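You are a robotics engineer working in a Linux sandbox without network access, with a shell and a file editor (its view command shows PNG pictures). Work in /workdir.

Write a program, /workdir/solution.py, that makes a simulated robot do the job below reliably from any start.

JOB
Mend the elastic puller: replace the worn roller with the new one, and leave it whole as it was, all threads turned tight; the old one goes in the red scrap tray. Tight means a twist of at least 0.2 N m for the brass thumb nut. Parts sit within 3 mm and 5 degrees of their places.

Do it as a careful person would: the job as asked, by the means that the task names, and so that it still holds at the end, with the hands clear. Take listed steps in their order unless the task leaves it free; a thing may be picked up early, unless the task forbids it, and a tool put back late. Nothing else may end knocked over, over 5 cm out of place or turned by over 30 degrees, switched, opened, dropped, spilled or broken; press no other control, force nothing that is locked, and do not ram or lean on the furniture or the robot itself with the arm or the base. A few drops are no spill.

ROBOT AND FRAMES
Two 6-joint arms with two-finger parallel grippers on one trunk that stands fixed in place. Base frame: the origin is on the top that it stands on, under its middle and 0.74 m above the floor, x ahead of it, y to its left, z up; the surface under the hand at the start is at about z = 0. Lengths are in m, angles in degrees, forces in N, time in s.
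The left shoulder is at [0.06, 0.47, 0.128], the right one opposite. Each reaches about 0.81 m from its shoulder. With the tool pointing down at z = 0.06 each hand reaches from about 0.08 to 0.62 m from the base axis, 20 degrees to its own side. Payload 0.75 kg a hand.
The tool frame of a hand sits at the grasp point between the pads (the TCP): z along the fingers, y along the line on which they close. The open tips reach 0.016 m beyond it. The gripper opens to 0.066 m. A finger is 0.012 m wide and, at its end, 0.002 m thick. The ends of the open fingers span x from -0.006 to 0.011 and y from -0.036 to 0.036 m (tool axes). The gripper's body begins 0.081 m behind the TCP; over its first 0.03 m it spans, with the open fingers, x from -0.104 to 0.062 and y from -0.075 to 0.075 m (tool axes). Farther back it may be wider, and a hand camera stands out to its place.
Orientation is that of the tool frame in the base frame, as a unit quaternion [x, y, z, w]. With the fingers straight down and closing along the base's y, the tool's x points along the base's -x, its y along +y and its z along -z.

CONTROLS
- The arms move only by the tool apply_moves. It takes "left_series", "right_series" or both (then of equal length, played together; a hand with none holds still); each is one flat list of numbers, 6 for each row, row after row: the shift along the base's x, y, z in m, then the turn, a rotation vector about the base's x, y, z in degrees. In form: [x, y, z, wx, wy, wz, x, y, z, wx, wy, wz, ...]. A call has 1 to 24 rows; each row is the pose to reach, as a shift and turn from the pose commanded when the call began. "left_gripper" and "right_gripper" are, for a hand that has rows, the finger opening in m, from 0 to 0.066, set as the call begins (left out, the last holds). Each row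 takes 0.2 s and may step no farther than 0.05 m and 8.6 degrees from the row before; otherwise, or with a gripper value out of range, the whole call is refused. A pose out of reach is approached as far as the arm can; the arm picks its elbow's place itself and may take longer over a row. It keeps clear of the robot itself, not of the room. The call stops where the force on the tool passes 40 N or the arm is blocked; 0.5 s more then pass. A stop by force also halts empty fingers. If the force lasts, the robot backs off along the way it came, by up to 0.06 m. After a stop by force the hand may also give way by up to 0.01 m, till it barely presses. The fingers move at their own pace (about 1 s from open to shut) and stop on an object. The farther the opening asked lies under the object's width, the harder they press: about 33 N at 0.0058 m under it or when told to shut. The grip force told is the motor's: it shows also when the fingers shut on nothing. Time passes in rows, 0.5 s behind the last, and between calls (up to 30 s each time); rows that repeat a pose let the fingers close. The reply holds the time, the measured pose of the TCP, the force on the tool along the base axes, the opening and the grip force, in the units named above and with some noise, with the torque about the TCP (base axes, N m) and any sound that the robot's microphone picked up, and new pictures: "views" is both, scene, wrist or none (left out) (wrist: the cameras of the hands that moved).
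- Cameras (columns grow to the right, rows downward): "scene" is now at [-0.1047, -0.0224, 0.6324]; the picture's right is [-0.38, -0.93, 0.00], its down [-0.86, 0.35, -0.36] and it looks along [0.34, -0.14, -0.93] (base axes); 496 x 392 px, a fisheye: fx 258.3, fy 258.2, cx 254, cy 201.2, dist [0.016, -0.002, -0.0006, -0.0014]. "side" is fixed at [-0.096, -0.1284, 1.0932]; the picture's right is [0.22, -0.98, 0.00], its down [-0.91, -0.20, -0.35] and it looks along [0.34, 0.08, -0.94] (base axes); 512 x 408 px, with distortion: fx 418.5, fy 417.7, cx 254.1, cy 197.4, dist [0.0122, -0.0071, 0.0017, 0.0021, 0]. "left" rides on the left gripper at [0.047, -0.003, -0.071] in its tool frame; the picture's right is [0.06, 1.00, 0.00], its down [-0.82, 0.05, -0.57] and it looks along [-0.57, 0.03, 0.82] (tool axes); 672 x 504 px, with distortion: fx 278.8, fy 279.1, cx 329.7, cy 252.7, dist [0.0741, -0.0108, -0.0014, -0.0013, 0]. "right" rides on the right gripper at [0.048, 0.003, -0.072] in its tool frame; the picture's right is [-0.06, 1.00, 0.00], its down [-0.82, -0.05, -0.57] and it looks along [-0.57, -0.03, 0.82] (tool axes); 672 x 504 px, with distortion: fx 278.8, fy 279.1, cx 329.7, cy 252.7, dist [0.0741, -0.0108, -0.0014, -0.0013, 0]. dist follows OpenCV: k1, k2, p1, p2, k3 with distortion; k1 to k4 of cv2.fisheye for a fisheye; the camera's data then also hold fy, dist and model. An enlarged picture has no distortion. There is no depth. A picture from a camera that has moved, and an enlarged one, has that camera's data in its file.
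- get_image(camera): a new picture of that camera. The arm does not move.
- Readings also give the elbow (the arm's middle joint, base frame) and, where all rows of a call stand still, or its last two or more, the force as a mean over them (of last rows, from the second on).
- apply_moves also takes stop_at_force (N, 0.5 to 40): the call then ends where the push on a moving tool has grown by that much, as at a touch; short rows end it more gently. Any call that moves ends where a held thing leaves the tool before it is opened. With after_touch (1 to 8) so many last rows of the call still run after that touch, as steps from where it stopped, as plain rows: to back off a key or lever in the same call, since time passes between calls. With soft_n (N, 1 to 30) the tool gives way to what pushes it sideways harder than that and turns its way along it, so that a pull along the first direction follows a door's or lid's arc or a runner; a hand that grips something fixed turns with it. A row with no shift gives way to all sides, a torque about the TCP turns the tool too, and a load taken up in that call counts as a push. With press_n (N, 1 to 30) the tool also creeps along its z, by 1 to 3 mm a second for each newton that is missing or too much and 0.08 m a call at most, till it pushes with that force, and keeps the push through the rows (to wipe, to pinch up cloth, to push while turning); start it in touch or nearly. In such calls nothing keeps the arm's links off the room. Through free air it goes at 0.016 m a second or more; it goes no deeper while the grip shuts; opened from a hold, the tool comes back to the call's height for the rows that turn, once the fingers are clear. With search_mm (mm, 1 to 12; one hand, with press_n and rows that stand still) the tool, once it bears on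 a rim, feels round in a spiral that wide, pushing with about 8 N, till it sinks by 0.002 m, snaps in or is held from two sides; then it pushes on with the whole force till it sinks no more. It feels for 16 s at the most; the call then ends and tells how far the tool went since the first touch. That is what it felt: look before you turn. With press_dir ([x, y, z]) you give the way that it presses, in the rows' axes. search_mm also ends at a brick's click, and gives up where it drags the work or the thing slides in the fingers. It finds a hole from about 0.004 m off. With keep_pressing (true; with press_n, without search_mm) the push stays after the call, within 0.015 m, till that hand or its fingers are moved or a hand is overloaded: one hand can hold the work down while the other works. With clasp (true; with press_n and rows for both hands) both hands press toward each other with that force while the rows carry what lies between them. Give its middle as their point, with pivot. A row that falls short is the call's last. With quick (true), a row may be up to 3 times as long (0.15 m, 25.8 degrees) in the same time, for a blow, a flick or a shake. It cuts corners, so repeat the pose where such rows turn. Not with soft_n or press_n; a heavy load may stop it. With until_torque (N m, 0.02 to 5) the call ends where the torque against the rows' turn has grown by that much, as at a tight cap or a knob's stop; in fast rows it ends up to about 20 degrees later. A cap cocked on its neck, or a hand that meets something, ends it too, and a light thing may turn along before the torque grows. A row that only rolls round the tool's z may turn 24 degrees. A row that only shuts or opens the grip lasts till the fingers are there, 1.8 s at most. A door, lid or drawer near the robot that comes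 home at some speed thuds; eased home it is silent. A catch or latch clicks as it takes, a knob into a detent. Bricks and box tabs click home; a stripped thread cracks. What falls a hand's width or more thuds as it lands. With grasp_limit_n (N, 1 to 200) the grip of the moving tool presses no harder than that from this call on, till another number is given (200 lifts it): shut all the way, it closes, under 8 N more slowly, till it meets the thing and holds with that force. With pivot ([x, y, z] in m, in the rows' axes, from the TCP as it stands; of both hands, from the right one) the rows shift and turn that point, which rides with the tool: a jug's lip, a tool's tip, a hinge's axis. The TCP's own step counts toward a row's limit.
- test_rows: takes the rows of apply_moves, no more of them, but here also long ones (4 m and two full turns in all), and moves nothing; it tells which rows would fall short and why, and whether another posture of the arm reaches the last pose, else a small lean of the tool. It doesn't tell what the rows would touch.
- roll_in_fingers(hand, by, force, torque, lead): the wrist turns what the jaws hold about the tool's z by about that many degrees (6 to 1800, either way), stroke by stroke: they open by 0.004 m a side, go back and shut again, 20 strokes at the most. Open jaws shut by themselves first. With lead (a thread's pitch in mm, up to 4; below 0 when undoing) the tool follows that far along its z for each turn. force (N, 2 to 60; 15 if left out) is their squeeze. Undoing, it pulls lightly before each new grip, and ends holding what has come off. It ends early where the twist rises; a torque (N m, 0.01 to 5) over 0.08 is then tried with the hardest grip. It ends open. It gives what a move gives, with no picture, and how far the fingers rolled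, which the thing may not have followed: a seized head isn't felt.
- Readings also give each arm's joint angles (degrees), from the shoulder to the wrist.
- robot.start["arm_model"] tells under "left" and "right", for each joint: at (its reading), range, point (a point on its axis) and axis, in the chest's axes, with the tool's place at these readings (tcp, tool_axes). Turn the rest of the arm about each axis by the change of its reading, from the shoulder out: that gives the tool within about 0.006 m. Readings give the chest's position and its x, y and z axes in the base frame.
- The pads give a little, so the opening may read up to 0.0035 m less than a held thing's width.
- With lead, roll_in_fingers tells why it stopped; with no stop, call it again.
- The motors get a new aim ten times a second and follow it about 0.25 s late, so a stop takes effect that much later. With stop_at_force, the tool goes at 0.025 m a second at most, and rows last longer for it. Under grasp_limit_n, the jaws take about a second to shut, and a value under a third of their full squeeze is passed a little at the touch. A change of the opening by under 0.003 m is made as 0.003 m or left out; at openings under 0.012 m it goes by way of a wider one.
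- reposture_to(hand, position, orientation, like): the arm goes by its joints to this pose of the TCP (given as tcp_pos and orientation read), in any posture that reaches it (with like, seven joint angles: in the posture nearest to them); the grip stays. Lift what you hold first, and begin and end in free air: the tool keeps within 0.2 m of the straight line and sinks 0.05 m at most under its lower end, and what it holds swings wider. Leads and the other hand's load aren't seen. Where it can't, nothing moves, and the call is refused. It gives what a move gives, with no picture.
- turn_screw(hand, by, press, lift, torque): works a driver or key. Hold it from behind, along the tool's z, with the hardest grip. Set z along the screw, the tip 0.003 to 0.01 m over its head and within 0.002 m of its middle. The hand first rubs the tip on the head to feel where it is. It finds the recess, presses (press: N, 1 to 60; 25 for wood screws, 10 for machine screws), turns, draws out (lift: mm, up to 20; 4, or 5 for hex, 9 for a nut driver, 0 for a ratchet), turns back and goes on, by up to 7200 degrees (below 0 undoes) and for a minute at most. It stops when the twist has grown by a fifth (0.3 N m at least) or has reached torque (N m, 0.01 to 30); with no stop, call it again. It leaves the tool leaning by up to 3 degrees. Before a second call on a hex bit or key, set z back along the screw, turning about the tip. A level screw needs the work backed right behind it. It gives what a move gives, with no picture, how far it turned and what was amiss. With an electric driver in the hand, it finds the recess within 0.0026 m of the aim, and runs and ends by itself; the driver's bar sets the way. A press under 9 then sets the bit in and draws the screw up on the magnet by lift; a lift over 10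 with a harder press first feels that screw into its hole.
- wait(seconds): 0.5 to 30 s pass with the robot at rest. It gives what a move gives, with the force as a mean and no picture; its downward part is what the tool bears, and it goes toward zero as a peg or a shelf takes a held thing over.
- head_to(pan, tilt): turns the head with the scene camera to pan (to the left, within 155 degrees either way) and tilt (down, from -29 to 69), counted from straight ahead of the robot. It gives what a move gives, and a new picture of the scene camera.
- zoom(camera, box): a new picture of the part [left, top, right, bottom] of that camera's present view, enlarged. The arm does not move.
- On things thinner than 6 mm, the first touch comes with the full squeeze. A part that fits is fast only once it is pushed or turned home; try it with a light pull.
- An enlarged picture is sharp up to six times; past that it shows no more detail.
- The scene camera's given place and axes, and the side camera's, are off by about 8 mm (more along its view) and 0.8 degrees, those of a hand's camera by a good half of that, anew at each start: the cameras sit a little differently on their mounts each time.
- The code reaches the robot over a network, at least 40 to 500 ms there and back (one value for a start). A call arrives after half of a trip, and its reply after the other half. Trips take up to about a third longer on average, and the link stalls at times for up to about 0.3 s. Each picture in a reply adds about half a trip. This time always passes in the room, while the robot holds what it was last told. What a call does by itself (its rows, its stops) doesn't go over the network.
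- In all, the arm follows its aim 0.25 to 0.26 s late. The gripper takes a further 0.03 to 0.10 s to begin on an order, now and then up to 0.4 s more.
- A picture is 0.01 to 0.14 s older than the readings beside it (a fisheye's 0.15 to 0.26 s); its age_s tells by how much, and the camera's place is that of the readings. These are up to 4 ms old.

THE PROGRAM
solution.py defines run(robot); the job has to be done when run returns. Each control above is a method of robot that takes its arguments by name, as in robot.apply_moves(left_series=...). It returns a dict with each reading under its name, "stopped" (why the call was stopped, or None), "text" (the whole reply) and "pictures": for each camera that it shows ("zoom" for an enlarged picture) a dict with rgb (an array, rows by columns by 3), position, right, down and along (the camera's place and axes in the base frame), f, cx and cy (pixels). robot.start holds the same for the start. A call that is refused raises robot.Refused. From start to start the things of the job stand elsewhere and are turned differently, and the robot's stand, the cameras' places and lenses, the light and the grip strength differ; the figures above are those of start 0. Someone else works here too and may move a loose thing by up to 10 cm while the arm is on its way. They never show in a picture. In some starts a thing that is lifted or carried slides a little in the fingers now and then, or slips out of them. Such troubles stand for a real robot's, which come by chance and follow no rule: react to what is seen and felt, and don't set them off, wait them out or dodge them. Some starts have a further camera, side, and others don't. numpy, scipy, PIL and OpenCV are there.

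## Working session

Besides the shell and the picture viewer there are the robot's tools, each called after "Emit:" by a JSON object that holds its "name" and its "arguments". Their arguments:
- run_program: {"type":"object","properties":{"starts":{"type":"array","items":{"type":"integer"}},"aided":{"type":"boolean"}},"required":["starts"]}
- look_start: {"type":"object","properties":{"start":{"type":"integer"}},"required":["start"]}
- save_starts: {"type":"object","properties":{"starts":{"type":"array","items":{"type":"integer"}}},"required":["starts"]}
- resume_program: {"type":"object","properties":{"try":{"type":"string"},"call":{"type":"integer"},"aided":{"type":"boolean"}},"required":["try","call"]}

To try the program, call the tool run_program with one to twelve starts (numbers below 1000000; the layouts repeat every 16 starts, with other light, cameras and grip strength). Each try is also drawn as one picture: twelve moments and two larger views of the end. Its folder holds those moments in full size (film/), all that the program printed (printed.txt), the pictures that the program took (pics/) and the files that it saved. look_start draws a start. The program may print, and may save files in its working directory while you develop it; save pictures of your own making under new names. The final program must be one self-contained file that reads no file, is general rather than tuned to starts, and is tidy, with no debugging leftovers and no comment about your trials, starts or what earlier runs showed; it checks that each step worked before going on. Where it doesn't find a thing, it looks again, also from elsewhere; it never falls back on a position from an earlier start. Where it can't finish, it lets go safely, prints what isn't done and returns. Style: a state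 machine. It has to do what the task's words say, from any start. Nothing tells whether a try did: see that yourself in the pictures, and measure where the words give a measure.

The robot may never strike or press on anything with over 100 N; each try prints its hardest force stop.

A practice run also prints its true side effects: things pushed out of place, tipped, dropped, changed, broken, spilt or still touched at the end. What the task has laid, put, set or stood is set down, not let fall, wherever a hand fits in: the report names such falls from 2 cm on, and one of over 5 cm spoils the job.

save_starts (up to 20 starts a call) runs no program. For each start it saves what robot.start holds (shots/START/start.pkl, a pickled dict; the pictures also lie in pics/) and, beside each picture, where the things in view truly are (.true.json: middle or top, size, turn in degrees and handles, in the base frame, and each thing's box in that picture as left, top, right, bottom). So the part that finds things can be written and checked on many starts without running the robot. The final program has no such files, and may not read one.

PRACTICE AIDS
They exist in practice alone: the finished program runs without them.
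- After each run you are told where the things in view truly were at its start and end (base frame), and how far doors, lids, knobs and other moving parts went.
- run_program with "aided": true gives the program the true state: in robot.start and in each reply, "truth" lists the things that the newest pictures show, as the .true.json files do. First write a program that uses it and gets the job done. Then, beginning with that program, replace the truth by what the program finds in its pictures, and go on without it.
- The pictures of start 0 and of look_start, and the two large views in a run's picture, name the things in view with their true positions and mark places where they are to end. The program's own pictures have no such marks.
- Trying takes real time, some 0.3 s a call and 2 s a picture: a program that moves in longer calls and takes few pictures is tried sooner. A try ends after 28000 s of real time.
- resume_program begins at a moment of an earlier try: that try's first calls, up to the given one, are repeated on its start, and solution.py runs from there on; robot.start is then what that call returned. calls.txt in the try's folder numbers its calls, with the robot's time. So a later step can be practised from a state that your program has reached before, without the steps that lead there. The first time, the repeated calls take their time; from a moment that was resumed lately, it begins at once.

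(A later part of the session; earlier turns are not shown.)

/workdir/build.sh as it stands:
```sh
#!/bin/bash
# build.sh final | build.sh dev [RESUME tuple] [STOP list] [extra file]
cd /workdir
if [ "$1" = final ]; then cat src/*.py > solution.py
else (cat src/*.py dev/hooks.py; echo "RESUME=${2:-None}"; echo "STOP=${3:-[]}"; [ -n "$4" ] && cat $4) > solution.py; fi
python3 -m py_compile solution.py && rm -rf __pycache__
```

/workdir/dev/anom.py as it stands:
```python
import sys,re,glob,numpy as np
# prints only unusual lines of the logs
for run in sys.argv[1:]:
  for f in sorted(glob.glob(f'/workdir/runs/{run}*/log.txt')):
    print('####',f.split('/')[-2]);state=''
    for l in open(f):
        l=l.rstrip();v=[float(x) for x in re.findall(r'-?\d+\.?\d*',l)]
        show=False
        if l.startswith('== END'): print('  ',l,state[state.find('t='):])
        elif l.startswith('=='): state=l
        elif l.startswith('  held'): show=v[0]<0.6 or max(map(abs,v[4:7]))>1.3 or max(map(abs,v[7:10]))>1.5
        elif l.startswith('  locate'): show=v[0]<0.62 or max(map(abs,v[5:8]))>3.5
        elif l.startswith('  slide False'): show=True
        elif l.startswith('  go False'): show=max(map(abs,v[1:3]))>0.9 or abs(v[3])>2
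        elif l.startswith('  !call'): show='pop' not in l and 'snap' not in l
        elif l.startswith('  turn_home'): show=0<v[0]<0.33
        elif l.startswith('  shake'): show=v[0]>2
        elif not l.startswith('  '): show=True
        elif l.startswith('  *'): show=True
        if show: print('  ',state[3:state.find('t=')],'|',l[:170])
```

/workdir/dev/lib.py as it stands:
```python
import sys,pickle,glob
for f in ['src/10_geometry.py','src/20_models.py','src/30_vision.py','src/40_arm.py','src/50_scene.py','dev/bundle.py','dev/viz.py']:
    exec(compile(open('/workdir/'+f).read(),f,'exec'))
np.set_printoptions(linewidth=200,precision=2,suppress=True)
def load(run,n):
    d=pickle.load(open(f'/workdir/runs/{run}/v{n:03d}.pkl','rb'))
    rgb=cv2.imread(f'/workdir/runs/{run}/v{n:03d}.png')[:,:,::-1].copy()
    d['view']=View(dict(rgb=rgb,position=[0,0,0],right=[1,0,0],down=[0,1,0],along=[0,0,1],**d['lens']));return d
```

```bash
cd /workdir && sed -n 401,800p src/60_job.py; cat dev/hooks.py
```

```text
        for place in self.CALIBRATION_POSES:
            if view.fit.share < 0.58:
                raise Setback("the puller was not recognised from close by")
            hand.glide(hand_down(*place))
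            view = self.look(20)
        if not (self.look_at_fingers() or fingers):
            raise Setback("the fingers were not recognised")
        base = hand.calibration.base()
        scene.robot = Shape().cylinder(55, 0, 700, *base[:2, 3]).cylinder(95, 0, 220, *carry(base, hand.chain.points[1])[:2])
        self.calibrated = True
        return self.survey

    def survey(self):
        """Looks over the bench from high up, maps it and finds what lies about."""
        hand, scene, views = self.hand, self.scene, []
        if self.hold is None:
            hand.grip(WIDE_OPEN)
        wanted = [scene.tray] + [part for part in scene.parts[::-1] if not part.fitted and not self.carries(part)]
        for stations in self.STATIONS:
            for x, y, yaw in stations:
                self.travel(hand.calibration.base() @ hand_down(x, y, 305, yaw), 305)
                views.append(self.look(8))
            missing = scene.find(wanted, views)
            if not missing and self.setbacks < 4:
                break
        if missing:
            raise Setback(f"the {missing[0].name} was not found")
        return self.choose

    def examine(self):
        """Finds out from two sides how a part lies that the hand did not stand there, or that it is not there."""
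        scene, part, views = self.scene, self.part, []
        self.rise()
        self.hand.grip(WIDE_OPEN)
        for tool in self.plan_looks(part):
            self.travel(tool)
            views.append(self.look())
        if views and scene.in_tray(part.spot(part.pose)):
            self.sight(scene.tray, views[-1], 15)
        part.pose = scene.examine(part, views) if views else None
        part.sure = part.pose is not None
        if not part.sure and not part.other_poses:
            raise Setback(f"the {part.name} is not where it seemed to be")
        if part.sure:
            part.other_poses = []
        else:
            part.pose = part.other_poses.pop(0)
        return self.choose

    def carries(self, part):
        return self.hold is not None and part is self.part

    def scrapped(self):
        worn = self.worn
        return not worn.fitted and worn.pose is not None and worn.sure and self.scene.in_tray(worn.spot(worn.pose), 12)

    def is_astray(self, part):
        """Whether a loose part is anywhere but in the tray, if it is the worn roller, or else upright on the bench."""
        if part is self.worn:
            return not self.scrapped()
        return not part.sure or tilt_of(part.pose) > 1 or part.pose[2, 3] > 1

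    def choose(self):
        """Picks the next step from what is known of the parts."""
        scene = self.scene
        self.choices += 1
        if self.choices > self.MOST_CHOICES:
            return self.give_up
        if scene.tray.pose is None or any(not part.fitted and part.pose is None and not self.carries(part) for part in scene.parts):
            return self.survey
        due = next((part for part in self.order if not part.fast), None) if self.scrapped() else None
        if self.hold is not None:
            return self.put_on if self.part is due and self.sits_well() else self.set_down
        for part in scene.parts:
            if not part.fitted and self.is_astray(part):
                self.part = part
                return self.pick_up if part.sure else self.examine
        if self.worn.fitted:
            self.part = next(part for part in scene.parts if part.fitted)
            return self.take_off
        if due is None:
            return self.inspect
        self.part = due
        if not due.fitted:
            return self.pick_up
        return self.tighten if due in self.nuts else self.press_wheel if due is self.wheel else self.take_off

    # ------------------------------------------------------------ states: taking apart

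    def take_off(self):
        hand, part = self.hand, self.part
        place, grasp = raised(part.home, part.lift), self.plan_grasp_on_pin(part)
        self.travel(at_height(grasp, 175))
        hand.grip(part.opening)
        self.look()
        part.fast = False
        if part in self.nuts:
            self.unscrew()
        else:
            hand.go(grasp, 0.7, 0.8, step=8)
            self.close_on(part, place)
        clear = at_height(hand.tool, part.pin_top + 10 + part.grasp[1])
        if part is self.wheel:
            self.pull_wheel()
        if not self.slide(clear):
            raise Setback(f"the {part.name} does not come off")
        part.fitted = False
        self.rise()
        self.look_at_held()
        return self.choose

    def check_spot(self, place):
        """Looks at the held part and at where it is to go, and gives that place as it is now."""
        scene, view = self.scene, self.look_at_held()
        if scene.in_tray(place):
            before = scene.tray.pose
            self.sight(scene.tray, view, 15)
            return pose((scene.tray.pose - before)[:3, 3]) @ place
        if not scene.is_clear(view, self.part, place):
            raise Setback(f"something lies where the {self.part.name} was to go")
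        return place

    def set_down(self):
        hand, part, place = self.hand, self.part, self.plan_setting_down()
        self.travel(backed(place @ inv(self.hold), 130))
        for way in (130, 45):
            hand.glide(backed(place @ inv(self.hold), way))
            place = self.check_spot(place)
            if self.room(place @ inv(self.hold), part) < 2:
                return self.choose
        tool = place @ inv(self.hold)
        hand.go(backed(tool, 10), 1.5, 1.0, 1.0, step=10)
        if not self.slide(raised(tool, -1), 12) and hand.tool[2, 3] > tool[2, 3] + 8:
            raise Setback(f"the {part.name} met something on its way down")
        part.pose = part.left_at = self.scene.settled(part, place)
        part.sure = tilt_of(place) < 5 and tilt_of(self.hold) > 160
        self.let_go()
        hand.glide(backed(hand.tool, 45), step=10)
        if part.sure:
            self.sight(part, self.look(), 15)
        return self.choose

    # ------------------------------------------------------------ states: putting together

    def pick_up(self):
        hand, part = self.hand, self.part
        grasp = self.plan_grasp(part, part.pose)
        if grasp is None:
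            return self.drag
        self.travel(backed(grasp, 50))
        hand.grip(part.opening)
        for way, radius in ((45, 25), (22, 10)):
            hand.glide(backed(grasp, way), step=10)
            before = part.pose
            self.sight(part, self.look(), radius)
            grasp = part.pose @ inv(before) @ grasp
            if self.room(grasp, part) < 1.5:
                hand.glide(hand.tool @ pose(UP * (way - 45)), step=10)
                return self.choose
        hand.go(raised(grasp, 1), 0.7, 0.8, step=6)
        place, part.pose = part.pose, None
        self.close_on(part, place)
        hand.glide(backed(hand.tool, 45), step=8)
        self.look_at_held()
        return self.choose

    def drag(self):
        """Draws a part that the fingers cannot get round into the open, with their tips pressed on its top."""
        hand, part = self.hand, self.part
        tool, shift = self.plan_drag(part)
        self.rise()
        hand.grip(6)
        self.travel(backed(tool, 45))
        hand.go(raised(tool, 5), 0.7, 1.0, step=6)
        hand.glide(raised(tool, -4), pose(shift) @ raised(tool, -4), step=3, free=False)
        hand.glide(backed(hand.tool, 45), step=8, free=False)
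        part.pose, part.sure = pose(0.6 * shift) @ part.pose, False
        return self.choose

    def put_on(self):
        hand, part = self.hand, self.part
        if part in self.nuts:
            places = spun(part.home, [self.STROKE + hand.last_joint(part.home @ inv(self.hold))])
        else:
            places = self.with_room(spun(part.home, self.keyed.get(part, self.ANY_TURN)), 1.0)
        if not places and part is self.bridge:
            places = self.with_room(spun(part.home, [180]), 1.0)
        if not places:
            return self.set_down
        place = places[0]
        self.travel(at_height(place, part.pin_top + 22) @ inv(self.hold))
        self.line_up(place)
        if part in self.nuts:
            return self.screw_on
        self.dip(5)
        if part is self.wheel:
            return self.snap_on
        if not self.slide(raised(place, -1.5) @ inv(self.hold)):
            raise Setback(f"the {part.name} stuck on its way down")
        self.let_go()
        part.fitted = True
        self.rise()
        lift = self.scene.lift_of(part, self.look())
        if lift is None or lift > self.SEATED:
            raise Setback(f"the {part.name} is not seen in its place")
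        part.lift, part.fast = 0.0, True
        return self.choose

    def screw_on(self):
        """Sets the held nut on its stud and turns it until its thread has caught."""
        hand, part = self.hand, self.part
        self.dip(3)
        hand.roll(self.STROKE, until_torque=0.25)
        if self.comes_along():
            raise Setback(f"the thread of the {part.name} did not catch")
        self.let_go()
        part.fitted, part.lift = True, 6.4
        return self.tighten

    def tighten(self):
        """Runs a nut down its stud stroke by stroke, and turns it tight."""
        hand, part = self.hand, self.part
        if norm(hand.tool[:2, 3] - part.home[:2, 3]) > 4 or hand.tool[2, 3] > 160:
            self.travel(hand_down(*part.home[:2, 3], 175, 60))
            hand.grip(part.opening)
            self.look()
            hand.roll(-self.STROKE)
        drags = []
        for angle in (-7, -4, -1):
            hand.roll(angle - self.STROKE)
            drags.append(abs(hand.twist))
        for _ in range(13):
            self.grip_nut(-self.STROKE)
            twist = 0.0
            if part.lift > 1.5:
                hand.roll(self.STROKE, until_torque=0.25)
                drags.append(hand.twist)
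            else:
                twist = self.turn_home(drags)
            part.lift = max(0.0, part.lift - STROKE_LEAD)
            self.let_go()
            if twist > 0.28:
                self.rise()
                lift = self.scene.lift_of(part, self.look())
                if lift is None or lift > self.SEATED:
                    raise Setback(f"the {part.name} is not seen in its place")
                part.lift, part.fast = 0.0, True
                return self.choose
        raise Setback(f"the {part.name} does not get tight")

    def snap_on(self):
        """Pushes the held wheel down its shaft until it snaps on."""
        hand, part = self.hand, self.part
        seated = part.home @ upright(0, 0, 0, yaw_of(hand.tool @ self.hold)) @ inv(self.hold)
        if not self.slide(raised(seated, 3)):
            raise Setback(f"the {part.name} did not go onto the shaft")
        snapped = self.press(seated, 30)
        self.let_go()
        part.fitted, part.lift, part.fast = True, 0.0, snapped
        self.rise()
        return self.choose

    def press_wheel(self):
        """Presses a wheel that lies loose on its shaft home with the fingertips, and tries it with a light pull."""
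        hand, part = self.hand, self.part
        grasp = self.plan_grasp_on_pin(part)
        top = at_height(grasp, PULLER_TOP + TIP) @ pose((part.grasp[0] - PAD_X, 0, 0))
        self.travel(at_height(top, 175))
        self.look()
        hand.grip(6)
        hand.go(raised(top, 5), 0.7, 1.0, step=6)
        part.fast = self.press(top, 38)
        self.rise()
        if not part.fast:
            hand.grip(part.opening)
            hand.go(grasp, 0.7, 0.8, step=8)
            self.close_on(part, part.home)
            if self.comes_along():
                raise Setback(f"the {part.name} did not snap on")
            self.let_go()
            part.fast = True
            self.rise()
        return self.choose

    # ------------------------------------------------------------ states: trouble, and the end

    def free_hand(self):
        """Gets the hand into free air. It keeps a part that comes along, and lets go of anything else."""
        hand, part = self.hand, self.part
        leans = tilt_of(hand.tool) < 170
        if leans:
            hand.glide(backed(hand.tool, np.clip(1.4 * (50 - hand.tool[2, 3]), 0, 45)), step=8, free=False)
        if hand.holds() and self.hold is not None and (leans or self.underside() > part.pin_top + 3 or self.comes_along()):
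            part.fitted, part.fast, part.pose = False, False, None
            self.slide(at_height(hand.tool, max(hand.tool[2, 3] + 1, min(hand.tool[2, 3] + 70, self.CRUISE - 10))))
        elif part is not None:
            self.let_go()
        self.rise()
        hand.take_aim()
        hand.settle()

    def recover(self):
        """After a setback: frees the hand and finds out where the part in question is now."""
        if not self.calibrated:
            return self.park_left_arm
        self.free_hand()
        if self.hold is not None:
            self.travel(hand_down(-40, -40 * (self.setbacks % 3), self.CRUISE + 40, yaw_of(self.hand.tool)))
            self.look_at_held()
        elif self.part is not None:
            rival = {self.worn: self.new, self.new: self.worn}.get(self.part)
            if rival is None or not rival.fitted:
                self.look_at_pin(self.part)
            self.part.pose = None
        return self.choose

    def inspect(self):
        """Checks that the parts on top sit in their places and that the worn roller lies in the tray."""
        for self.part in (self.bridge, *self.nuts, self.wheel):
            self.look_at_pin(self.part)
            if not self.part.fast:
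                raise Setback(f"the {self.part.name} is not in its place")
        self.part = None
        self.hand.grip(WIDE_OPEN)
        for tool in self.plan_looks(self.worn)[:1]:
            self.travel(tool)
            view = self.look()
            self.sight(self.scene.tray, view, 15)
            self.sight(self.worn, view, 15)
        return self.withdraw if self.scrapped() else self.choose

    def give_up(self):
        """Puts down what the hand still holds."""
        if not self.calibrated:
            return self.report
        self.free_hand()
        if self.hold is not None:
            tool = self.plan_setting_down() @ inv(self.hold)
            self.travel(backed(tool, 45))
            self.hand.glide(backed(tool, 10), step=10)
            self.slide(raised(tool, -3))
            self.let_go()
            self.hand.glide(backed(tool, 45), step=10)
        return self.withdraw

    def withdraw(self):
        self.travel(self.hand.calibration.base() @ hand_down(280, -330, 305, 0), 305)
        return self.report

    def report(self):
        undone = [f"the {part.name} is not fast in its place" for part in self.order if not part.fast]
        if not self.scrapped():
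            undone.append("the worn roller is not in the scrap tray")
        print("Not done: " + "; ".join(undone) + "." if undone else "The puller is mended.")


def run(robot):
    Job(robot).run()


# ======== dev hooks
import pickle,os,sys,traceback,time
np.set_printoptions(linewidth=220,precision=2,suppress=True)
class Counted:
    def __init__(s,r,n=0): s._r=r;s.n=n;s.start=r.start;s.Refused=r.Refused
    def __getattr__(s,k):
        f=getattr(s._r,k)
        def g(**a):
            s.n+=1;r=f(**a)
            ex=[l for l in r['text'].split('\n') if l.startswith(('heard','stop'))]
            if ex or r['stopped']: print('  !call',s.n,k,ex,r['stopped'])
            return r
        return g
def wrap_method(cls,name,after):
    f=getattr(cls,name)
    def g(s,*a,**k):
        r=f(s,*a,**k);after(s,r,*a,**k);return r
    g.__name__=name;setattr(cls,name,g)
DEV={}
def F(h): return 'F%s T%.2f w%.1f g%.0f'%(np.array(h.reply['right_ft_force']),h.reply['right_torque'][2],h.width,h.reply['right_finger_force'])
def _look(j,v,*a,**k):
    h=j.hand;n=j.robot.n;c=h.calibration
    cv2.imwrite(f'v{n:03d}.png',v.rgb[:,:,::-1])
    pickle.dump(dict(lens=dict(f=v.focal[0],fy=v.focal[1],cx=v.centre[0],cy=v.centre[1],dist=v.dist),tool=h.tool,seat=c.seat(),width=h.width,base=c.base(),seen=v.fit.seen,hold=j.hold,grasped=j.grasped,part=j.part and j.part.name,fitted=[p.fitted for p in j.scene.parts],poses=[p.pose for p in j.scene.parts+[j.scene.tray]],tint=j.scene.tint),open(f'v{n:03d}.pkl','wb'))
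    print('  look',n,'%.2f n%d'%(v.fit.share,v.fit.count),'res',(inv(v.fit.seen)@inv(c.seat())-h.tool)[:3,3],'at',h.tool[:3,3],'yaw %.0f'%yaw_of(h.tool))
wrap_method(Job,'look',_look)
FITS=[];_search=search
def search(*a,**k):
    f=_search(*a,**k);FITS.append(f);del FITS[:-3];return f
def _held(j,v,*a):
    slid=j.grasped is j.hold;f=FITS[-1 if slid else -2]
    print('  held %.2f'%f.share,j.hold[:3,3],'vs grasp',motion_to(j.grasped,j.hold)/[1,1,1,DEG,DEG,DEG],'w%.1f'%j.hand.width,'n %d/%d lean %.1f'%(FITS[-2].count,FITS[-1].count,180-tilt_of(j.hold)),'\n  * SLID' if slid else '')
wrap_method(Job,'look_at_held',_held)
wrap_method(Scene,'lift_of',lambda s,r,p,v: print('  lift',p.name,r))
wrap_method(Job,'slide',lambda j,r,g,*a: print('  slide',r,'miss',(j.hand.tool-g)[:3,3],F(j.hand)))
wrap_method(Job,'dip',lambda j,r,d: print('  dip %.1f'%d,(j.hand.tool@j.hold)[:3,3],F(j.hand)))
wrap_method(Job,'line_up',lambda j,r,*a: print('  lined',(j.hand.tool@j.hold)[:3,3],'tilt %.1f'%tilt_of(j.hand.tool@j.hold),F(j.hand)))
wrap_method(Job,'close_on',lambda j,r,*a: print('  grip',j.hand.tool[:3,3],F(j.hand)))
wrap_method(Job,'comes_along',lambda j,r,*a: print('  along',r,j.hand.tool[:3,3],F(j.hand)))
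wrap_method(Job,'survey',lambda j,r: print('  found',[(t.name,t.spot(t.pose)[:3,3].round(),round(yaw_of(t.pose)),'tilt %.0f'%tilt_of(t.pose),t.sure,len(t.other_poses)) for t in j.scene.loose()]))
wrap_method(Scene,'examine',lambda s,r,p,v: print('  * examined' if r is None or tilt_of(r)>1 else '  examined',p.name,r is not None and (p.spot(r)[:3,3],'tilt %.0f yaw %.0f'%(tilt_of(r),yaw_of(r)))))
wrap_method(Job,'calibrate',lambda j,r: print('  cal',j.hand.calibration.errors/Calibration.UNITS,j.hand.bias/DEG,j.hand.band/DEG))
wrap_method(Job,'turn_home',lambda j,r,d: print('  turn_home %.2f drag %.2f j6 %.0f'%(r,np.median(d),j.hand.joints[5]/DEG),j.hand.tool[:3,3],F(j.hand)))
wrap_method(Hand,'shake',lambda h,r,wiggle=0: print('  shake %.1f'%(wiggle/DEG),h.tool[:3,3],F(h)))
wrap_method(Hand,'drive',lambda h,r,*a,**k: abs(h.push)>7 and print('  push',h.tool[:3,3],F(h)))
_locate=Scene.locate
def locate(s,thing,view,guess,shift,radius,**k):
    p,f=_locate(s,thing,view,guess,shift,radius,**k)
    if shift==5: print('  locate',thing.name,'%.2f n%d'%(f.share,f.count),p[:3,3],'d',(p-guess)[:3,3],'yaw %.1f'%yaw_of(p))
    return p,f
Scene.locate=locate
_go=Hand.go
def go(h,goal,*a,**k):
    n=h.robot.n;r=_go(h,goal,*a,**k)
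    if not r or h.robot.n-n>10: print('  go',r,h.robot.n-n,(h.tool-goal)[:3,3])
    return r
Hand.go=go
def checkpoint(j):
    r=j.robot;st=j.state;j.robot=j.hand.robot=None;j.state=st.__name__;rep=j.hand.reply;j.hand.reply=None;b=j.scene.built;j.scene.built={}
    class P(pickle.Pickler):
        def persistent_id(s,o): return o.__name__ if isinstance(o,type) and globals().get(o.__name__) is o and o.__module__==Job.__module__ else None
        def reducer_override(s,o):
            if type(o).__module__==Job.__module__ and not isinstance(o,type) and hasattr(o,'__dict__') and not callable(o): return (object.__new__,(type(o),),o.__dict__)
            return NotImplemented
    with open(f'c{r.n:04d}.pkl','wb') as f: P(f).dump(j)
    j.robot=j.hand.robot=r;j.state=st;j.hand.reply=rep;j.scene.built=b
def upgrade(j):
    new=Scene()
    for t,u in zip(j.scene.parts+[j.scene.tray],new.parts+[new.tray]):
        if not hasattr(t,'sure'): t.sure=t.pose is not None and t is not j.scene.tray;t.other_poses=[]
        for k,v in u.__dict__.items():
            if k in ('shape','corners','grasp') or k not in t.__dict__: setattr(t,k,v)
    j.scene.frame=new.frame
def restore(robot,run,n):
    class U(pickle.Unpickler):
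        def persistent_load(s,k): return globals()[k]
    j=U(open(f'/workdir/runs/{run}/c{n:04d}.pkl','rb')).load()
    upgrade(j)
    j.robot=j.hand.robot=Counted(robot,n);j.state=getattr(j,j.state);j.hand.reply=robot.start
    return j
def run(robot):
    out=sys.stdout;sys.stdout=open('log.txt','w',buffering=1)
    try:
        mine=RESUME if not isinstance(RESUME,list) else next(r for r in RESUME if r[0].split('_')[1]==os.getcwd().split('_')[-1])
        j=restore(robot,*mine) if mine else Job(Counted(robot))
        if 'patch' in globals(): patch(j)
        t=time.time()
        while j.state:
            checkpoint(j);print('==',j.robot.n,j.state.__name__,j.part and j.part.name,'t=%.0f real %.0f'%(j.hand.reply['clock'],time.time()-t))
            if j.state.__name__ in STOP: break
            j.step()
        print('== END',j.robot.n,'setbacks',j.setbacks)
    except Exception: traceback.print_exc(file=sys.stdout);print('CRASH',traceback.format_exc()[-300:],file=out)
    finally: sys.stdout=out
```

```bash
cd /workdir && ./build.sh final && python3 dev/anom.py 032_start203 | head -120
```

```text
#### 032_start203
   268 set_down left thumb nut  | * CHAOS drop left thumb nut set_down [-33.01  -8.33 183.39]
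   268 set_down left thumb nut  |   !call 270 apply_moves ['heard: thud'] None
   268 set_down left thumb nut  | set_down: dropped on purpose
   298 examine left thumb nut  |   * examined left thumb nut False
   306 examine left thumb nut  |   * examined left thumb nut False
   312 examine left thumb nut  |   * examined left thumb nut (array([-201.28,  -77.33,    4.  ]), 'tilt 87 yaw 130')
   327 examine left thumb nut  |   locate scrap tray 0.45 n55 [-171.24  -45.46    0.  ] d [ 4.67 -1.08  0.  ] yaw 76.9
   327 examine left thumb nut  |   * examined left thumb nut (array([-190.49,  -51.81,    4.  ]), 'tilt 86 yaw 130')
   334 pick_up left thumb nut  |   locate left thumb nut 0.61 n74 [-185.55  -58.62   16.05] d [-0.19  0.8   0.  ] yaw 131.6
   334 pick_up left thumb nut  | pick_up: the fingers missed the left thumb nut
   382 examine left thumb nut  |   * examined left thumb nut False
   388 examine left thumb nut  |   * examined left thumb nut False
   395 examine left thumb nut  |   * examined left thumb nut False
   402 examine left thumb nut  |   * examined left thumb nut False
   402 examine left thumb nut  | examine: the left thumb nut is not where it seemed to be
   435 examine left thumb nut  |   * examined left thumb nut False
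   442 examine left thumb nut  |   * examined left thumb nut False
   449 examine left thumb nut  |   * examined left thumb nut False
   456 examine left thumb nut  |   * examined left thumb nut False
   456 examine left thumb nut  | examine: the left thumb nut is not where it seemed to be
   504 examine left thumb nut  |   * examined left thumb nut (array([-180.96,  -51.51,    4.  ]), 'tilt 60 yaw 31')
   519 examine left thumb nut  |   locate scrap tray 0.59 n57 [-136.2   -35.16    0.  ] d [3.05 2.47 0.  ] yaw 45.5
   519 examine left thumb nut  |   * examined left thumb nut (array([-178.04,  -47.01,    4.  ]), 'tilt 59 yaw 30')
   534 examine left thumb nut  |   locate scrap tray 0.76 n89 [-142.41  -38.07    0.  ] d [-6.21 -2.91  0.  ] yaw 44.4
   534 examine left thumb nut  |   * examined left thumb nut (array([-167.54,  -39.65,    4.  ]), 'tilt 180 yaw 32')
   548 examine left thumb nut  |   locate scrap tray 0.52 n57 [-137.6   -49.49    0.  ] d [  4.82 -11.42   0.  ] yaw 45.3
   548 examine left thumb nut  |   * examined left thumb nut (array([-158.28,  -52.41,    4.  ]), 'tilt 180 yaw 28')
   563 examine left thumb nut  |   locate scrap tray 0.29 n43 [-138.69  -50.66    0.  ] d [-1.09 -1.17  0.  ] yaw 46.3
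   563 examine left thumb nut  | examine: the scrap tray is not where it was
   611 examine left thumb nut  |   * examined left thumb nut (array([-148.34,  -68.13,    4.  ]), 'tilt 180 yaw -127')
   625 examine left thumb nut  |   locate scrap tray 0.50 n62 [-119.29  -74.94    0.  ] d [  4.27 -10.6    0.  ] yaw 48.9
   625 examine left thumb nut  |   * examined left thumb nut (array([-140.08,  -81.76,    4.  ]), 'tilt 180 yaw 32')
   638 examine left thumb nut  |   locate scrap tray 0.88 n94 [-112.39  -83.46    0.  ] d [ 6.9  -8.52  0.  ] yaw 56.6
   638 examine left thumb nut  |   * examined left thumb nut (array([-132.53,  -94.66,    4.  ]), 'tilt 180 yaw -172')
   652 examine left thumb nut  |   locate scrap tray 0.97 n84 [-106.68  -88.84    0.  ] d [ 5.71 -5.38  0.  ] yaw 64.7
   652 examine left thumb nut  |   * examined left thumb nut (array([-119.36, -105.48,    4.  ]), 'tilt 180 yaw -175')
   667 examine left thumb nut  |   locate scrap tray 0.30 n17 [-103.21  -90.04    0.  ] d [ 3.48 -1.2   0.  ] yaw 71.1
   667 examine left thumb nut  | examine: the scrap tray is not where it was
   716 examine left thumb nut  |   locate scrap tray 0.52 n59 [-97.94 -75.98   0.  ] d [0.49 1.01 0.  ] yaw 71.6
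   716 examine left thumb nut  |   * examined left thumb nut (array([-99.16, -92.8 ,   4.  ]), 'tilt 180 yaw -102')
   734 examine left thumb nut  |   locate scrap tray 0.33 n44 [-96.01 -76.55   0.  ] d [ 1.93 -0.57  0.  ] yaw 73.9
   734 examine left thumb nut  | examine: the scrap tray is not where it was
   783 examine left thumb nut  |   locate scrap tray 0.55 n63 [-92.82 -64.08   0.  ] d [0.75 1.08 0.  ] yaw 74.0
   783 examine left thumb nut  |   * examined left thumb nut (array([-84.46, -74.39,   4.  ]), 'tilt 180 yaw -1')
   800 examine left thumb nut  |   locate scrap tray 0.24 n19 [-93.02 -64.75   0.  ] d [-0.2  -0.67  0.  ] yaw 73.5
   800 examine left thumb nut  | examine: the scrap tray is not where it was
   849 examine left thumb nut  |   * examined left thumb nut (array([-104.94,  -69.11,    4.  ]), 'tilt 180 yaw 152')
   867 examine left thumb nut  |   locate scrap tray 0.98 n105 [-130.77  -53.78    0.  ] d [-17.72   5.3    0.  ] yaw 72.9
   867 examine left thumb nut  |   * examined left thumb nut (array([-123.91,  -63.33,    4.  ]), 'tilt 180 yaw 153')
   885 examine left thumb nut  |   locate scrap tray 0.82 n82 [-147.93  -49.28    0.  ] d [-17.16   4.5    0.  ] yaw 72.5
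   885 examine left thumb nut  |   * examined left thumb nut (array([-141.25,  -59.12,    4.  ]), 'tilt 180 yaw 153')
   900 examine left thumb nut  |   locate scrap tray 0.75 n80 [-164.08  -44.84    0.  ] d [-16.14   4.44   0.  ] yaw 72.0
   900 examine left thumb nut  |   * examined left thumb nut (array([-158.49,  -54.43,    4.  ]), 'tilt 180 yaw 153')
   917 examine left thumb nut  |   locate scrap tray 0.74 n80 [-181.91  -40.84    0.  ] d [-17.83   4.     0.  ] yaw 71.3
   917 examine left thumb nut  |   * examined left thumb nut (array([-175.84,  -51.23,    4.  ]), 'tilt 180 yaw 152')
   932 examine left thumb nut  |   locate scrap tray 0.27 n22 [-182.6   -42.92    0.  ] d [-0.69 -2.08  0.  ] yaw 71.7
   932 examine left thumb nut  | examine: the scrap tray is not where it was
   981 examine left thumb nut  |   * examined left thumb nut (array([-198.52,  -46.84,    4.  ]), 'tilt 180 yaw 28')
   998 examine left thumb nut  |   locate scrap tray 0.30 n24 [-204.13  -37.43    0.  ] d [-0.33 -0.96  0.  ] yaw 71.4
   998 examine left thumb nut  | examine: the scrap tray is not where it was
   1047 examine left thumb nut  |   * examined left thumb nut (array([-219.77,  -41.34,    4.  ]), 'tilt 180 yaw 179')
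   1064 examine left thumb nut  |   locate scrap tray 0.29 n24 [-224.31  -31.      0.  ] d [ 0.   -0.01  0.  ] yaw 70.8
   1064 examine left thumb nut  | examine: the scrap tray is not where it was
   1113 examine left thumb nut  |   * examined left thumb nut (array([-242.49,  -33.88,    4.  ]), 'tilt 180 yaw -128')
   1128 examine left thumb nut  |   locate scrap tray 0.32 n30 [-246.99  -25.28    0.  ] d [-0.65 -1.78  0.  ] yaw 70.6
   1128 examine left thumb nut  | examine: the scrap tray is not where it was
   1177 examine left thumb nut  |   * examined left thumb nut (array([-266.34,  -27.53,    4.  ]), 'tilt 180 yaw -143')
   1194 examine left thumb nut  |   locate scrap tray 0.19 n30 [-271.19  -20.19    0.  ] d [-1.   -2.82  0.  ] yaw 70.5
   1194 examine left thumb nut  | examine: the scrap tray is not where it was
   1243 examine left thumb nut  |   * examined left thumb nut (array([-289.06,  -22.27,    4.  ]), 'tilt 180 yaw -121')
   1257 examine left thumb nut  |   locate scrap tray 0.24 n33 [-293.64  -14.8     0.  ] d [-0.89 -2.48  0.  ] yaw 70.4
   1257 examine left thumb nut  | examine: the scrap tray is not where it was
   1306 examine left thumb nut  |   * examined left thumb nut (array([-310.23,  -17.63,    4.  ]), 'tilt 180 yaw -110')
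   1320 examine left thumb nut  |   locate scrap tray 0.21 n29 [-314.74  -10.33    0.  ] d [-1.06 -2.82  0.  ] yaw 70.6
   1320 examine left thumb nut  | examine: the scrap tray is not where it was
   1369 examine left thumb nut  |   * examined left thumb nut (array([-334.29,  -12.16,    4.  ]), 'tilt 180 yaw -97')
   1388 examine left thumb nut  |   locate scrap tray 0.44 n38 [-339.78   -9.      0.  ] d [-2.54 -7.14  0.  ] yaw 70.5
   1388 examine left thumb nut  |   * examined left thumb nut (array([-356.11,  -13.52,    4.  ]), 'tilt 180 yaw -97')
   1410 examine left thumb nut  |   locate scrap tray 0.97 n106 [-349.56  -17.53    0.  ] d [-9.78 -8.53  0.  ] yaw 70.5
   1410 examine left thumb nut  |   * examined left thumb nut (array([-347.12,  -29.37,    4.  ]), 'tilt 180 yaw 155')
   1426 examine left thumb nut  |   locate scrap tray 0.44 n38 [-352.56  -26.08    0.  ] d [-3.01 -8.55  0.  ] yaw 70.7
   1426 examine left thumb nut  |   * examined left thumb nut (array([-370.07,  -31.34,    4.  ]), 'tilt 180 yaw 148')
   1443 examine left thumb nut  |   locate scrap tray 1.00 n110 [-363.53  -33.82    0.  ] d [-10.97  -7.73   0.  ] yaw 70.9
   1443 examine left thumb nut  |   * examined left thumb nut (array([-361.67,  -47.32,    4.  ]), 'tilt 180 yaw 148')
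   1458 examine left thumb nut  |   locate scrap tray 0.43 n37 [-366.71  -42.73    0.  ] d [-3.18 -8.91  0.  ] yaw 70.6
   1458 examine left thumb nut  |   * examined left thumb nut (array([-384.96,  -49.53,    4.  ]), 'tilt 180 yaw 146')
   1473 examine left thumb nut  |   locate scrap tray 1.00 n112 [-372.92  -49.71    0.  ] d [-6.21 -6.98  0.  ] yaw 71.1
   1473 examine left thumb nut  |   * examined left thumb nut (array([-371.47,  -64.4 ,    4.  ]), 'tilt 180 yaw -163')
   1488 examine left thumb nut  |   locate scrap tray 0.42 n36 [-376.58  -60.24    0.  ] d [ -3.66 -10.53   0.  ] yaw 71.1
   1488 examine left thumb nut  | examine: the scrap tray is not where it was
   1505 survey left thumb nut  | survey: the scrap tray was not found
   1547 survey left thumb nut  | survey: the scrap tray was not found
   1589 survey left thumb nut  | survey: the scrap tray was not found
   1631 survey left thumb nut  | survey: the scrap tray was not found
   1673 survey left thumb nut  | survey: the scrap tray was not found
   1711 report left thumb nut  | Not done: the new roller is not fast in its place; the right thumb nut is not fast in its place; the left thumb nut is not fast in its place; the hand wheel is not fast i
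   == END 1711 setbacks 21 t=5582 real 5887
```

Emit:
{"name": "run_program", "arguments": {"starts": [112,113]}}

```text
start 112: the program ran to its end; ended at 1411 s after 850 calls; force stops 0; side effects: none; picture: runs/033_start112/film.png
truly, at the start (base frame, m): new roller middle [0.282, 0.016, 0.013], turned 30.0 degrees; side flange middle [0.295, -0.11, 0.098], turned -90.0 degrees; bearing bridge middle [0.295, -0.11, 0.111], turned -90.0 degrees; brass thumb nut middle [0.295, -0.056, 0.125], turned -90.0 degrees; brass thumb nut middle [0.295, -0.164, 0.125], turned -90.0 degrees; hand wheel middle [0.295, -0.11, 0.128], turned -90.0 degrees; worn roller middle [0.295, -0.11, 0.079], turned -90.0 degrees; red scrap tray top [0.156, -0.19, 0.004], turned 148.0 degrees; cartridge heater middle [0.308, 0.425, 0.03], turned -90.0 degrees; cartridge heater middle [0.272, 0.425, 0.03], turned -90.0 degrees; cartridge heater middle [0.236, 0.425, 0.03], turned -90.0 degrees; scrap tray middle [0.156, -0.19, 0.015], turned 148.0 degrees; elastic puller leaflet middle [0.519, -0.174, 0.133], turned -96.0 degrees; cup die leaflet middle [0.554, 0.285, 0.133], turned -90.0 degrees; ceramic spacer middle [0.285, 0.16, 0.014], turned -90.0 degrees; ceramic spacer middle [0.23, 0.16, 0.014], turned -90.0 degrees
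truly, at the end (base frame, m): new roller middle [0.295, -0.11, 0.079], turned 89.0 degrees; side flange middle [0.295, -0.11, 0.098], turned -83.0 degrees; bearing bridge middle [0.295, -0.111, 0.111], turned -90.0 degrees; brass thumb nut middle [0.295, -0.056, 0.125], turned 130.0 degrees; brass thumb nut middle [0.295, -0.164, 0.125], turned 150.0 degrees; hand wheel middle [0.295, -0.11, 0.128], turned -90.0 degrees; worn roller middle [0.155, -0.191, 0.017], turned -46.0 degrees; red scrap tray top [0.156, -0.19, 0.004], turned 148.0 degrees; cartridge heater middle [0.308, 0.425, 0.03], turned -90.0 degrees; cartridge heater middle [0.272, 0.425, 0.03], turned -90.0 degrees; cartridge heater middle [0.236, 0.425, 0.03], turned -90.0 degrees; scrap tray middle [0.156, -0.19, 0.015], turned 148.0 degrees; elastic puller leaflet middle [0.519, -0.174, 0.133], turned -96.0 degrees; cup die leaflet middle [0.554, 0.285, 0.133], turned -90.0 degrees; ceramic spacer middle [0.285, 0.16, 0.014], turned -90.0 degrees; ceramic spacer middle [0.23, 0.16, 0.014], turned -90.0 degrees
The puller is mended.

start 113: the program ran to its end; ended at 1567 s after 904 calls; force stops 0; side effects: none; picture: runs/033_start113/film.png
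truly, at the start (base frame, m): new roller middle [0.345, 0.016, 0.013], turned -22.0 degrees; side flange middle [0.295, -0.11, 0.098], turned -90.0 degrees; bearing bridge middle [0.295, -0.11, 0.111], turned -90.0 degrees; brass thumb nut middle [0.295, -0.056, 0.125], turned -90.0 degrees; brass thumb nut middle [0.295, -0.164, 0.125], turned -90.0 degrees; hand wheel middle [0.295, -0.11, 0.128], turned -90.0 degrees; worn roller middle [0.295, -0.11, 0.079], turned -90.0 degrees; red scrap tray top [0.172, -0.095, 0.004], turned 27.0 degrees; elastic puller leaflet middle [0.521, -0.273, 0.133], turned -93.0 degrees; steel thumb nut middle [0.285, 0.1, 0.012], turned -90.0 degrees; steel thumb nut middle [0.23, 0.1, 0.012], turned -90.0 degrees; ceramic spacer middle [0.285, 0.16, 0.014], turned -90.0 degrees; ceramic spacer middle [0.23, 0.16, 0.014], turned -90.0 degrees; insulating plate middle [0.36, 0.125, 0.011], turned -90.0 degrees; scrap tray middle [0.172, -0.095, 0.015], turned 27.0 degrees; cup die leaflet middle [0.554, 0.285, 0.133], turned -90.0 degrees
truly, at the end (base frame, m): new roller middle [0.295, -0.11, 0.079], turned 0.0 degrees; side flange middle [0.295, -0.11, 0.098], turned -96.0 degrees; bearing bridge middle [0.295, -0.11, 0.111], turned 90.0 degrees; brass thumb nut middle [0.295, -0.056, 0.125], turned -127.0 degrees; brass thumb nut middle [0.295, -0.164, 0.125], turned 36.0 degrees; hand wheel middle [0.295, -0.11, 0.128], turned -90.0 degrees; worn roller middle [0.173, -0.092, 0.017], turned -3.0 degrees; red scrap tray top [0.172, -0.094, 0.004], turned 27.0 degrees; cartridge heater middle [0.308, 0.425, 0.03], turned -90.0 degrees; cartridge heater middle [0.272, 0.425, 0.03], turned -90.0 degrees; cartridge heater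 middle [0.236, 0.425, 0.03], turned -90.0 degrees; elastic puller leaflet middle [0.521, -0.273, 0.133], turned -93.0 degrees; scrap tray middle [0.172, -0.094, 0.015], turned 27.0 degrees; cup die leaflet middle [0.554, 0.285, 0.133], turned -90.0 degrees
set_down: a move was stopped: stopped in row 7 (right hand): the held thing left the tool; the commanded pose is now the measured one
pick_up: the flange is not where it was
put_on: the left thumb nut has slid in the fingers
The puller is mended.
```

```bash
cd /workdir && cat runs/033_start113/printed.txt; grep -n "left the tool\|thud" runs/033_start113/calls.txt | head; head -5 runs/033_start113/calls.txt | cut -c1-200; ls runs/033_start113 runs/033_start113/film; cat dev/off.py
```

```text
set_down: a move was stopped: stopped in row 7 (right hand): the held thing left the tool; the commanded pose is now the measured one
pick_up: the flange is not where it was
put_on: the left thumb nut has slid in the fingers
The puller is mended.
1 5.4 s apply_moves
2 6.8 s head_to
3 10.3 s reposture_to
4 12.7 s apply_moves
5 15.8 s apply_moves
runs/033_start113:
calls.txt
film
film.png
pics
printed.txt
solution.py

runs/033_start113/film:
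00_0s.png
01_49s.png
02_96s.png
03_158s.png
04_250s.png
05_384s.png
06_528s.png
07_726s.png
08_906s.png
09_1115s.png
10_1302s.png
11_1567s.png
exec(open('/workdir/dev/lib.py').read())
exec(compile(open('/workdir/src/60_job.py').read(),'60','exec'))
exec(open('/workdir/dev/w3.py').read().split("exec(open('/workdir/dev/lib.py').read())")[1].split("if __name__")[0])
def job(run,n):
    class U(pickle.Unpickler):
        def persistent_load(s,k): return globals()[k]
    return U(open(f'/workdir/runs/{run}/c{n:04d}.pkl','rb')).load()
def mapim(s,k=3):
    im=np.zeros((*s.bare.shape,3),np.uint8);im[s.bare]=(60,120,60);im[s.heights>12]=(200,0,0);im[...,2]=s.heights.clip(0,255)
    im[s.footprints(0)]=(255,255,255)
    return cv2.resize(im[::-1,::-1],None,fx=k,fy=k,interpolation=cv2.INTER_NEAREST)
import os,time
exec("def upgrade"+open('/workdir/dev/hooks.py').read().split("def upgrade")[1].split("def restore")[0])
def views_of(run,a,b):
    out=[]
    for n in range(a,b+1):
        if os.path.exists(f'/workdir/runs/{run}/v{n:03d}.pkl'):
            out.append(scene_of(load(run,n))[1]);out[-1].n=n
    return out
def show(t,p): return None if p is None else (t.spot(p)[:3,3].round(1).tolist(),round(yaw_of(p)),round(tilt_of(p)))
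```

View /workdir/runs/033_start113/film.png

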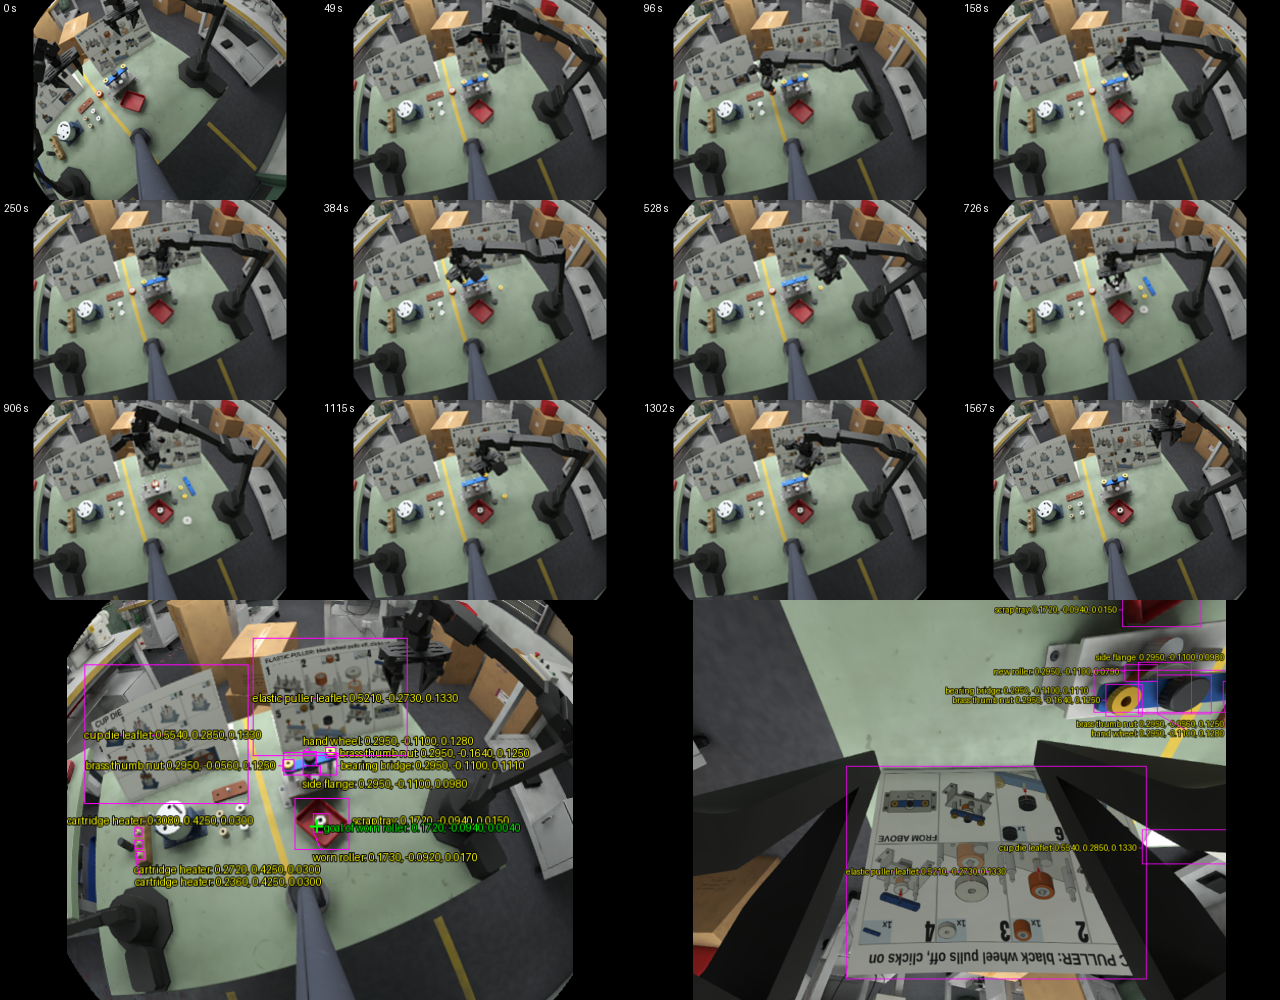

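```bash
cd /workdir && ls runs/033_start113/pics | wc -l; ls runs/033_start113/pics/*.png | sed 's/.*\///' | tr '\n' ' ' | cut -c1-1500; echo; grep -n "reposture" runs/033_start113/calls.txt; grep get_image runs/033_start113/calls.txt | awk '{printf "%s:%s ",$1,$2}'; cat dev/w3.py | head -40
```

```text
242
000_left.png 000_right.png 000_scene.png 000_side.png 003_scene.png 008_right.png 009_right.png 012_right.png 014_right.png 017_right.png 019_right.png 023_right.png 024_right.png 030_right.png 033_right.png 035_right.png 038_right.png 042_right.png 044_right.png 047_right.png 053_right.png 057_right.png 062_right.png 077_right.png 082_right.png 084_right.png 091_right.png 096_right.png 194_right.png 199_right.png 201_right.png 208_right.png 213_right.png 325_right.png 330_right.png 332_right.png 337_right.png 341_right.png 354_right.png 358_right.png 366_right.png 369_right.png 373_right.png 375_right.png 377_right.png 379_right.png 383_right.png 385_right.png 387_right.png 393_right.png 396_right.png 400_right.png 413_right.png 416_right.png 418_right.png 424_right.png 427_right.png 443_right.png 446_right.png 448_right.png 454_right.png 460_right.png 462_right.png 472_right.png 474_right.png 476_right.png 497_right.png 501_right.png 507_right.png 511_right.png 515_right.png 517_right.png 519_right.png 521_right.png 524_right.png 526_right.png 528_right.png 534_right.png 537_right.png 542_right.png 544_right.png 549_right.png 551_right.png 553_right.png 568_right.png 572_right.png 574_right.png 578_right.png 581_right.png 583_right.png 609_right.png 614_right.png 616_right.png 621_right.png 624_right.png 628_right.png 745_right.png 750_right.png 752_right.png 757_right.png 760_right.png 766_right.png 770_right.png 772_right.png 777_right.png 782_right.png 784_right.png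 789_

3:3 10.3 s reposture_to
318:318 581.8 s reposture_to
453:453 841.4 s reposture_to
704:704 1250.1 s reposture_to
6:15.9 7:16.3 9:20.7 11:23.9 13:29.1 15:32.5 18:42.1 19:42.7 23:53.5 25:57.4 27:61.3 29:65.1 32:71.0 34:75.0 36:79.2 40:96.3 43:103.3 47:114.9 59:132.4 63:141.2 65:143.5 71:152.5 75:163.9 161:311.3 166:325.3 168:327.6 174:336.6 178:344.9 283:518.8 287:529.7 289:532.0 294:539.6 298:547.0 310:565.4 314:573.1 321:588.0 324:594.7 328:605.1 330:608.7 332:612.4 334:615.9 337:621.8 339:625.5 341:629.5 346:656.8 349:663.9 353:674.8 365:695.1 368:700.6 370:702.9 376:712.3 379:718.4 394:743.6 397:750.8 399:753.2 405:762.7 410:772.6 412:774.5 422:788.9 424:793.3 426:795.5 446:827.3 450:835.3 456:847.4 459:854.0 463:863.9 465:867.5 467:871.1 469:874.6 472:880.6 474:884.3 476:888.3 481:912.8 484:919.9 489:930.8 491:932.9 496:940.4 498:945.3 500:947.2 514:968.6 518:976.1 520:978.3 524:984.2 527:990.9 529:992.8 554:1028.3 559:1038.9 561:1040.8 566:1048.1 569:1057.6 572:1061.0 687:1218.7 692:1228.1 694:1230.1 698:1236.2 701:1246.0 707:1255.5 711:1266.0 713:1268.4 718:1276.5 723:1287.0 725:1289.0 730:1296.5 734:1309.7 736:1311.7 855:1479.2 860:1488.7 862:1490.7 868:1499.6 871:1507.6 874:1510.9 893:1543.4 895:1546.9 897:1550.8 899:1554.2 902:1560.8 exec(open('/workdir/dev/lib.py').read())
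def scene_of(d):
    s=Scene();s.tint=d['tint']
    for p,f,q in zip(s.parts,d['fitted'],d['poses']): p.fitted=f;p.pose=q
    s.tray.pose=d['poses'][-1]
    v=d['view'];tool=inv(d['seat']);v.camera=d['tool']@d['seat']
    v.fingers=[(finger_bulk(d['width']),tool,1.5)]
    part=next((p for p in s.parts if p.name==d['part']),None)
    v.covers=v.fingers+([] if d['hold'] is None else [(part.shape,tool@d['hold'],2.0)])
    return s,v,part
def crop(v,fit,s=3,pad=25):
    px=fit.outline.pixels;c=(px.min(0)+px.max(0))/2;r=int(max((px.max(0)-px.min(0)).max()/2+pad,40))
    x0=int(np.clip(c[0]-r,0,v.width-2*r if v.width>2*r else 0));y0=int(np.clip(c[1]-r,0,max(v.height-2*r,0)))
    return draw(v,[(px,fit.hits)],(x0,y0,x0+2*r,y0+2*r),240/r)
if __name__=='__main__':
  ims=[]
  for run,n in (('022_start21',413),('022_start22',783),('022_start17',382)):
    s,v,part=scene_of(d:=load(run,n))
    fit=search(v,part.shape,inv(d['seat'])@d['grasped'],spread((1.5,1.5,.5),(.5,.5,3)),8,v.fingers);print(fit.share);ims.append(crop(v,fit))
  for run,n,k in (('022_start23',59,0),('022_start24',851,0),('022_start21',334,7)):
    s,v,part=scene_of(d:=load(run,n));t=(s.parts+[s.tray])[k]
    p,fit=s.locate(t,v,t.pose,(5,5,.7),15,spin=6);print(fit.share,p[:3,3],t.pose[:3,3]);ims.append(crop(v,fit))
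  sheet(ims,3)
```

```bash
cd /workdir && python3 -c "
import cv2,numpy as np
ns=[341,354,358,366,387,393,396,400,526,528,534,537,542,544,549,551]
ims=[cv2.putText(cv2.resize(cv2.imread(f'runs/033_start113/pics/{n:03d}_right.png'),(336,252)),str(n),(5,20),0,.7,(0,255,255),2) for n in ns]
cv2.imwrite('/tmp/m.png',np.vstack([np.hstack(ims[i:i+4]) for i in range(0,16,4)]))"
```

```text
(no output)
```

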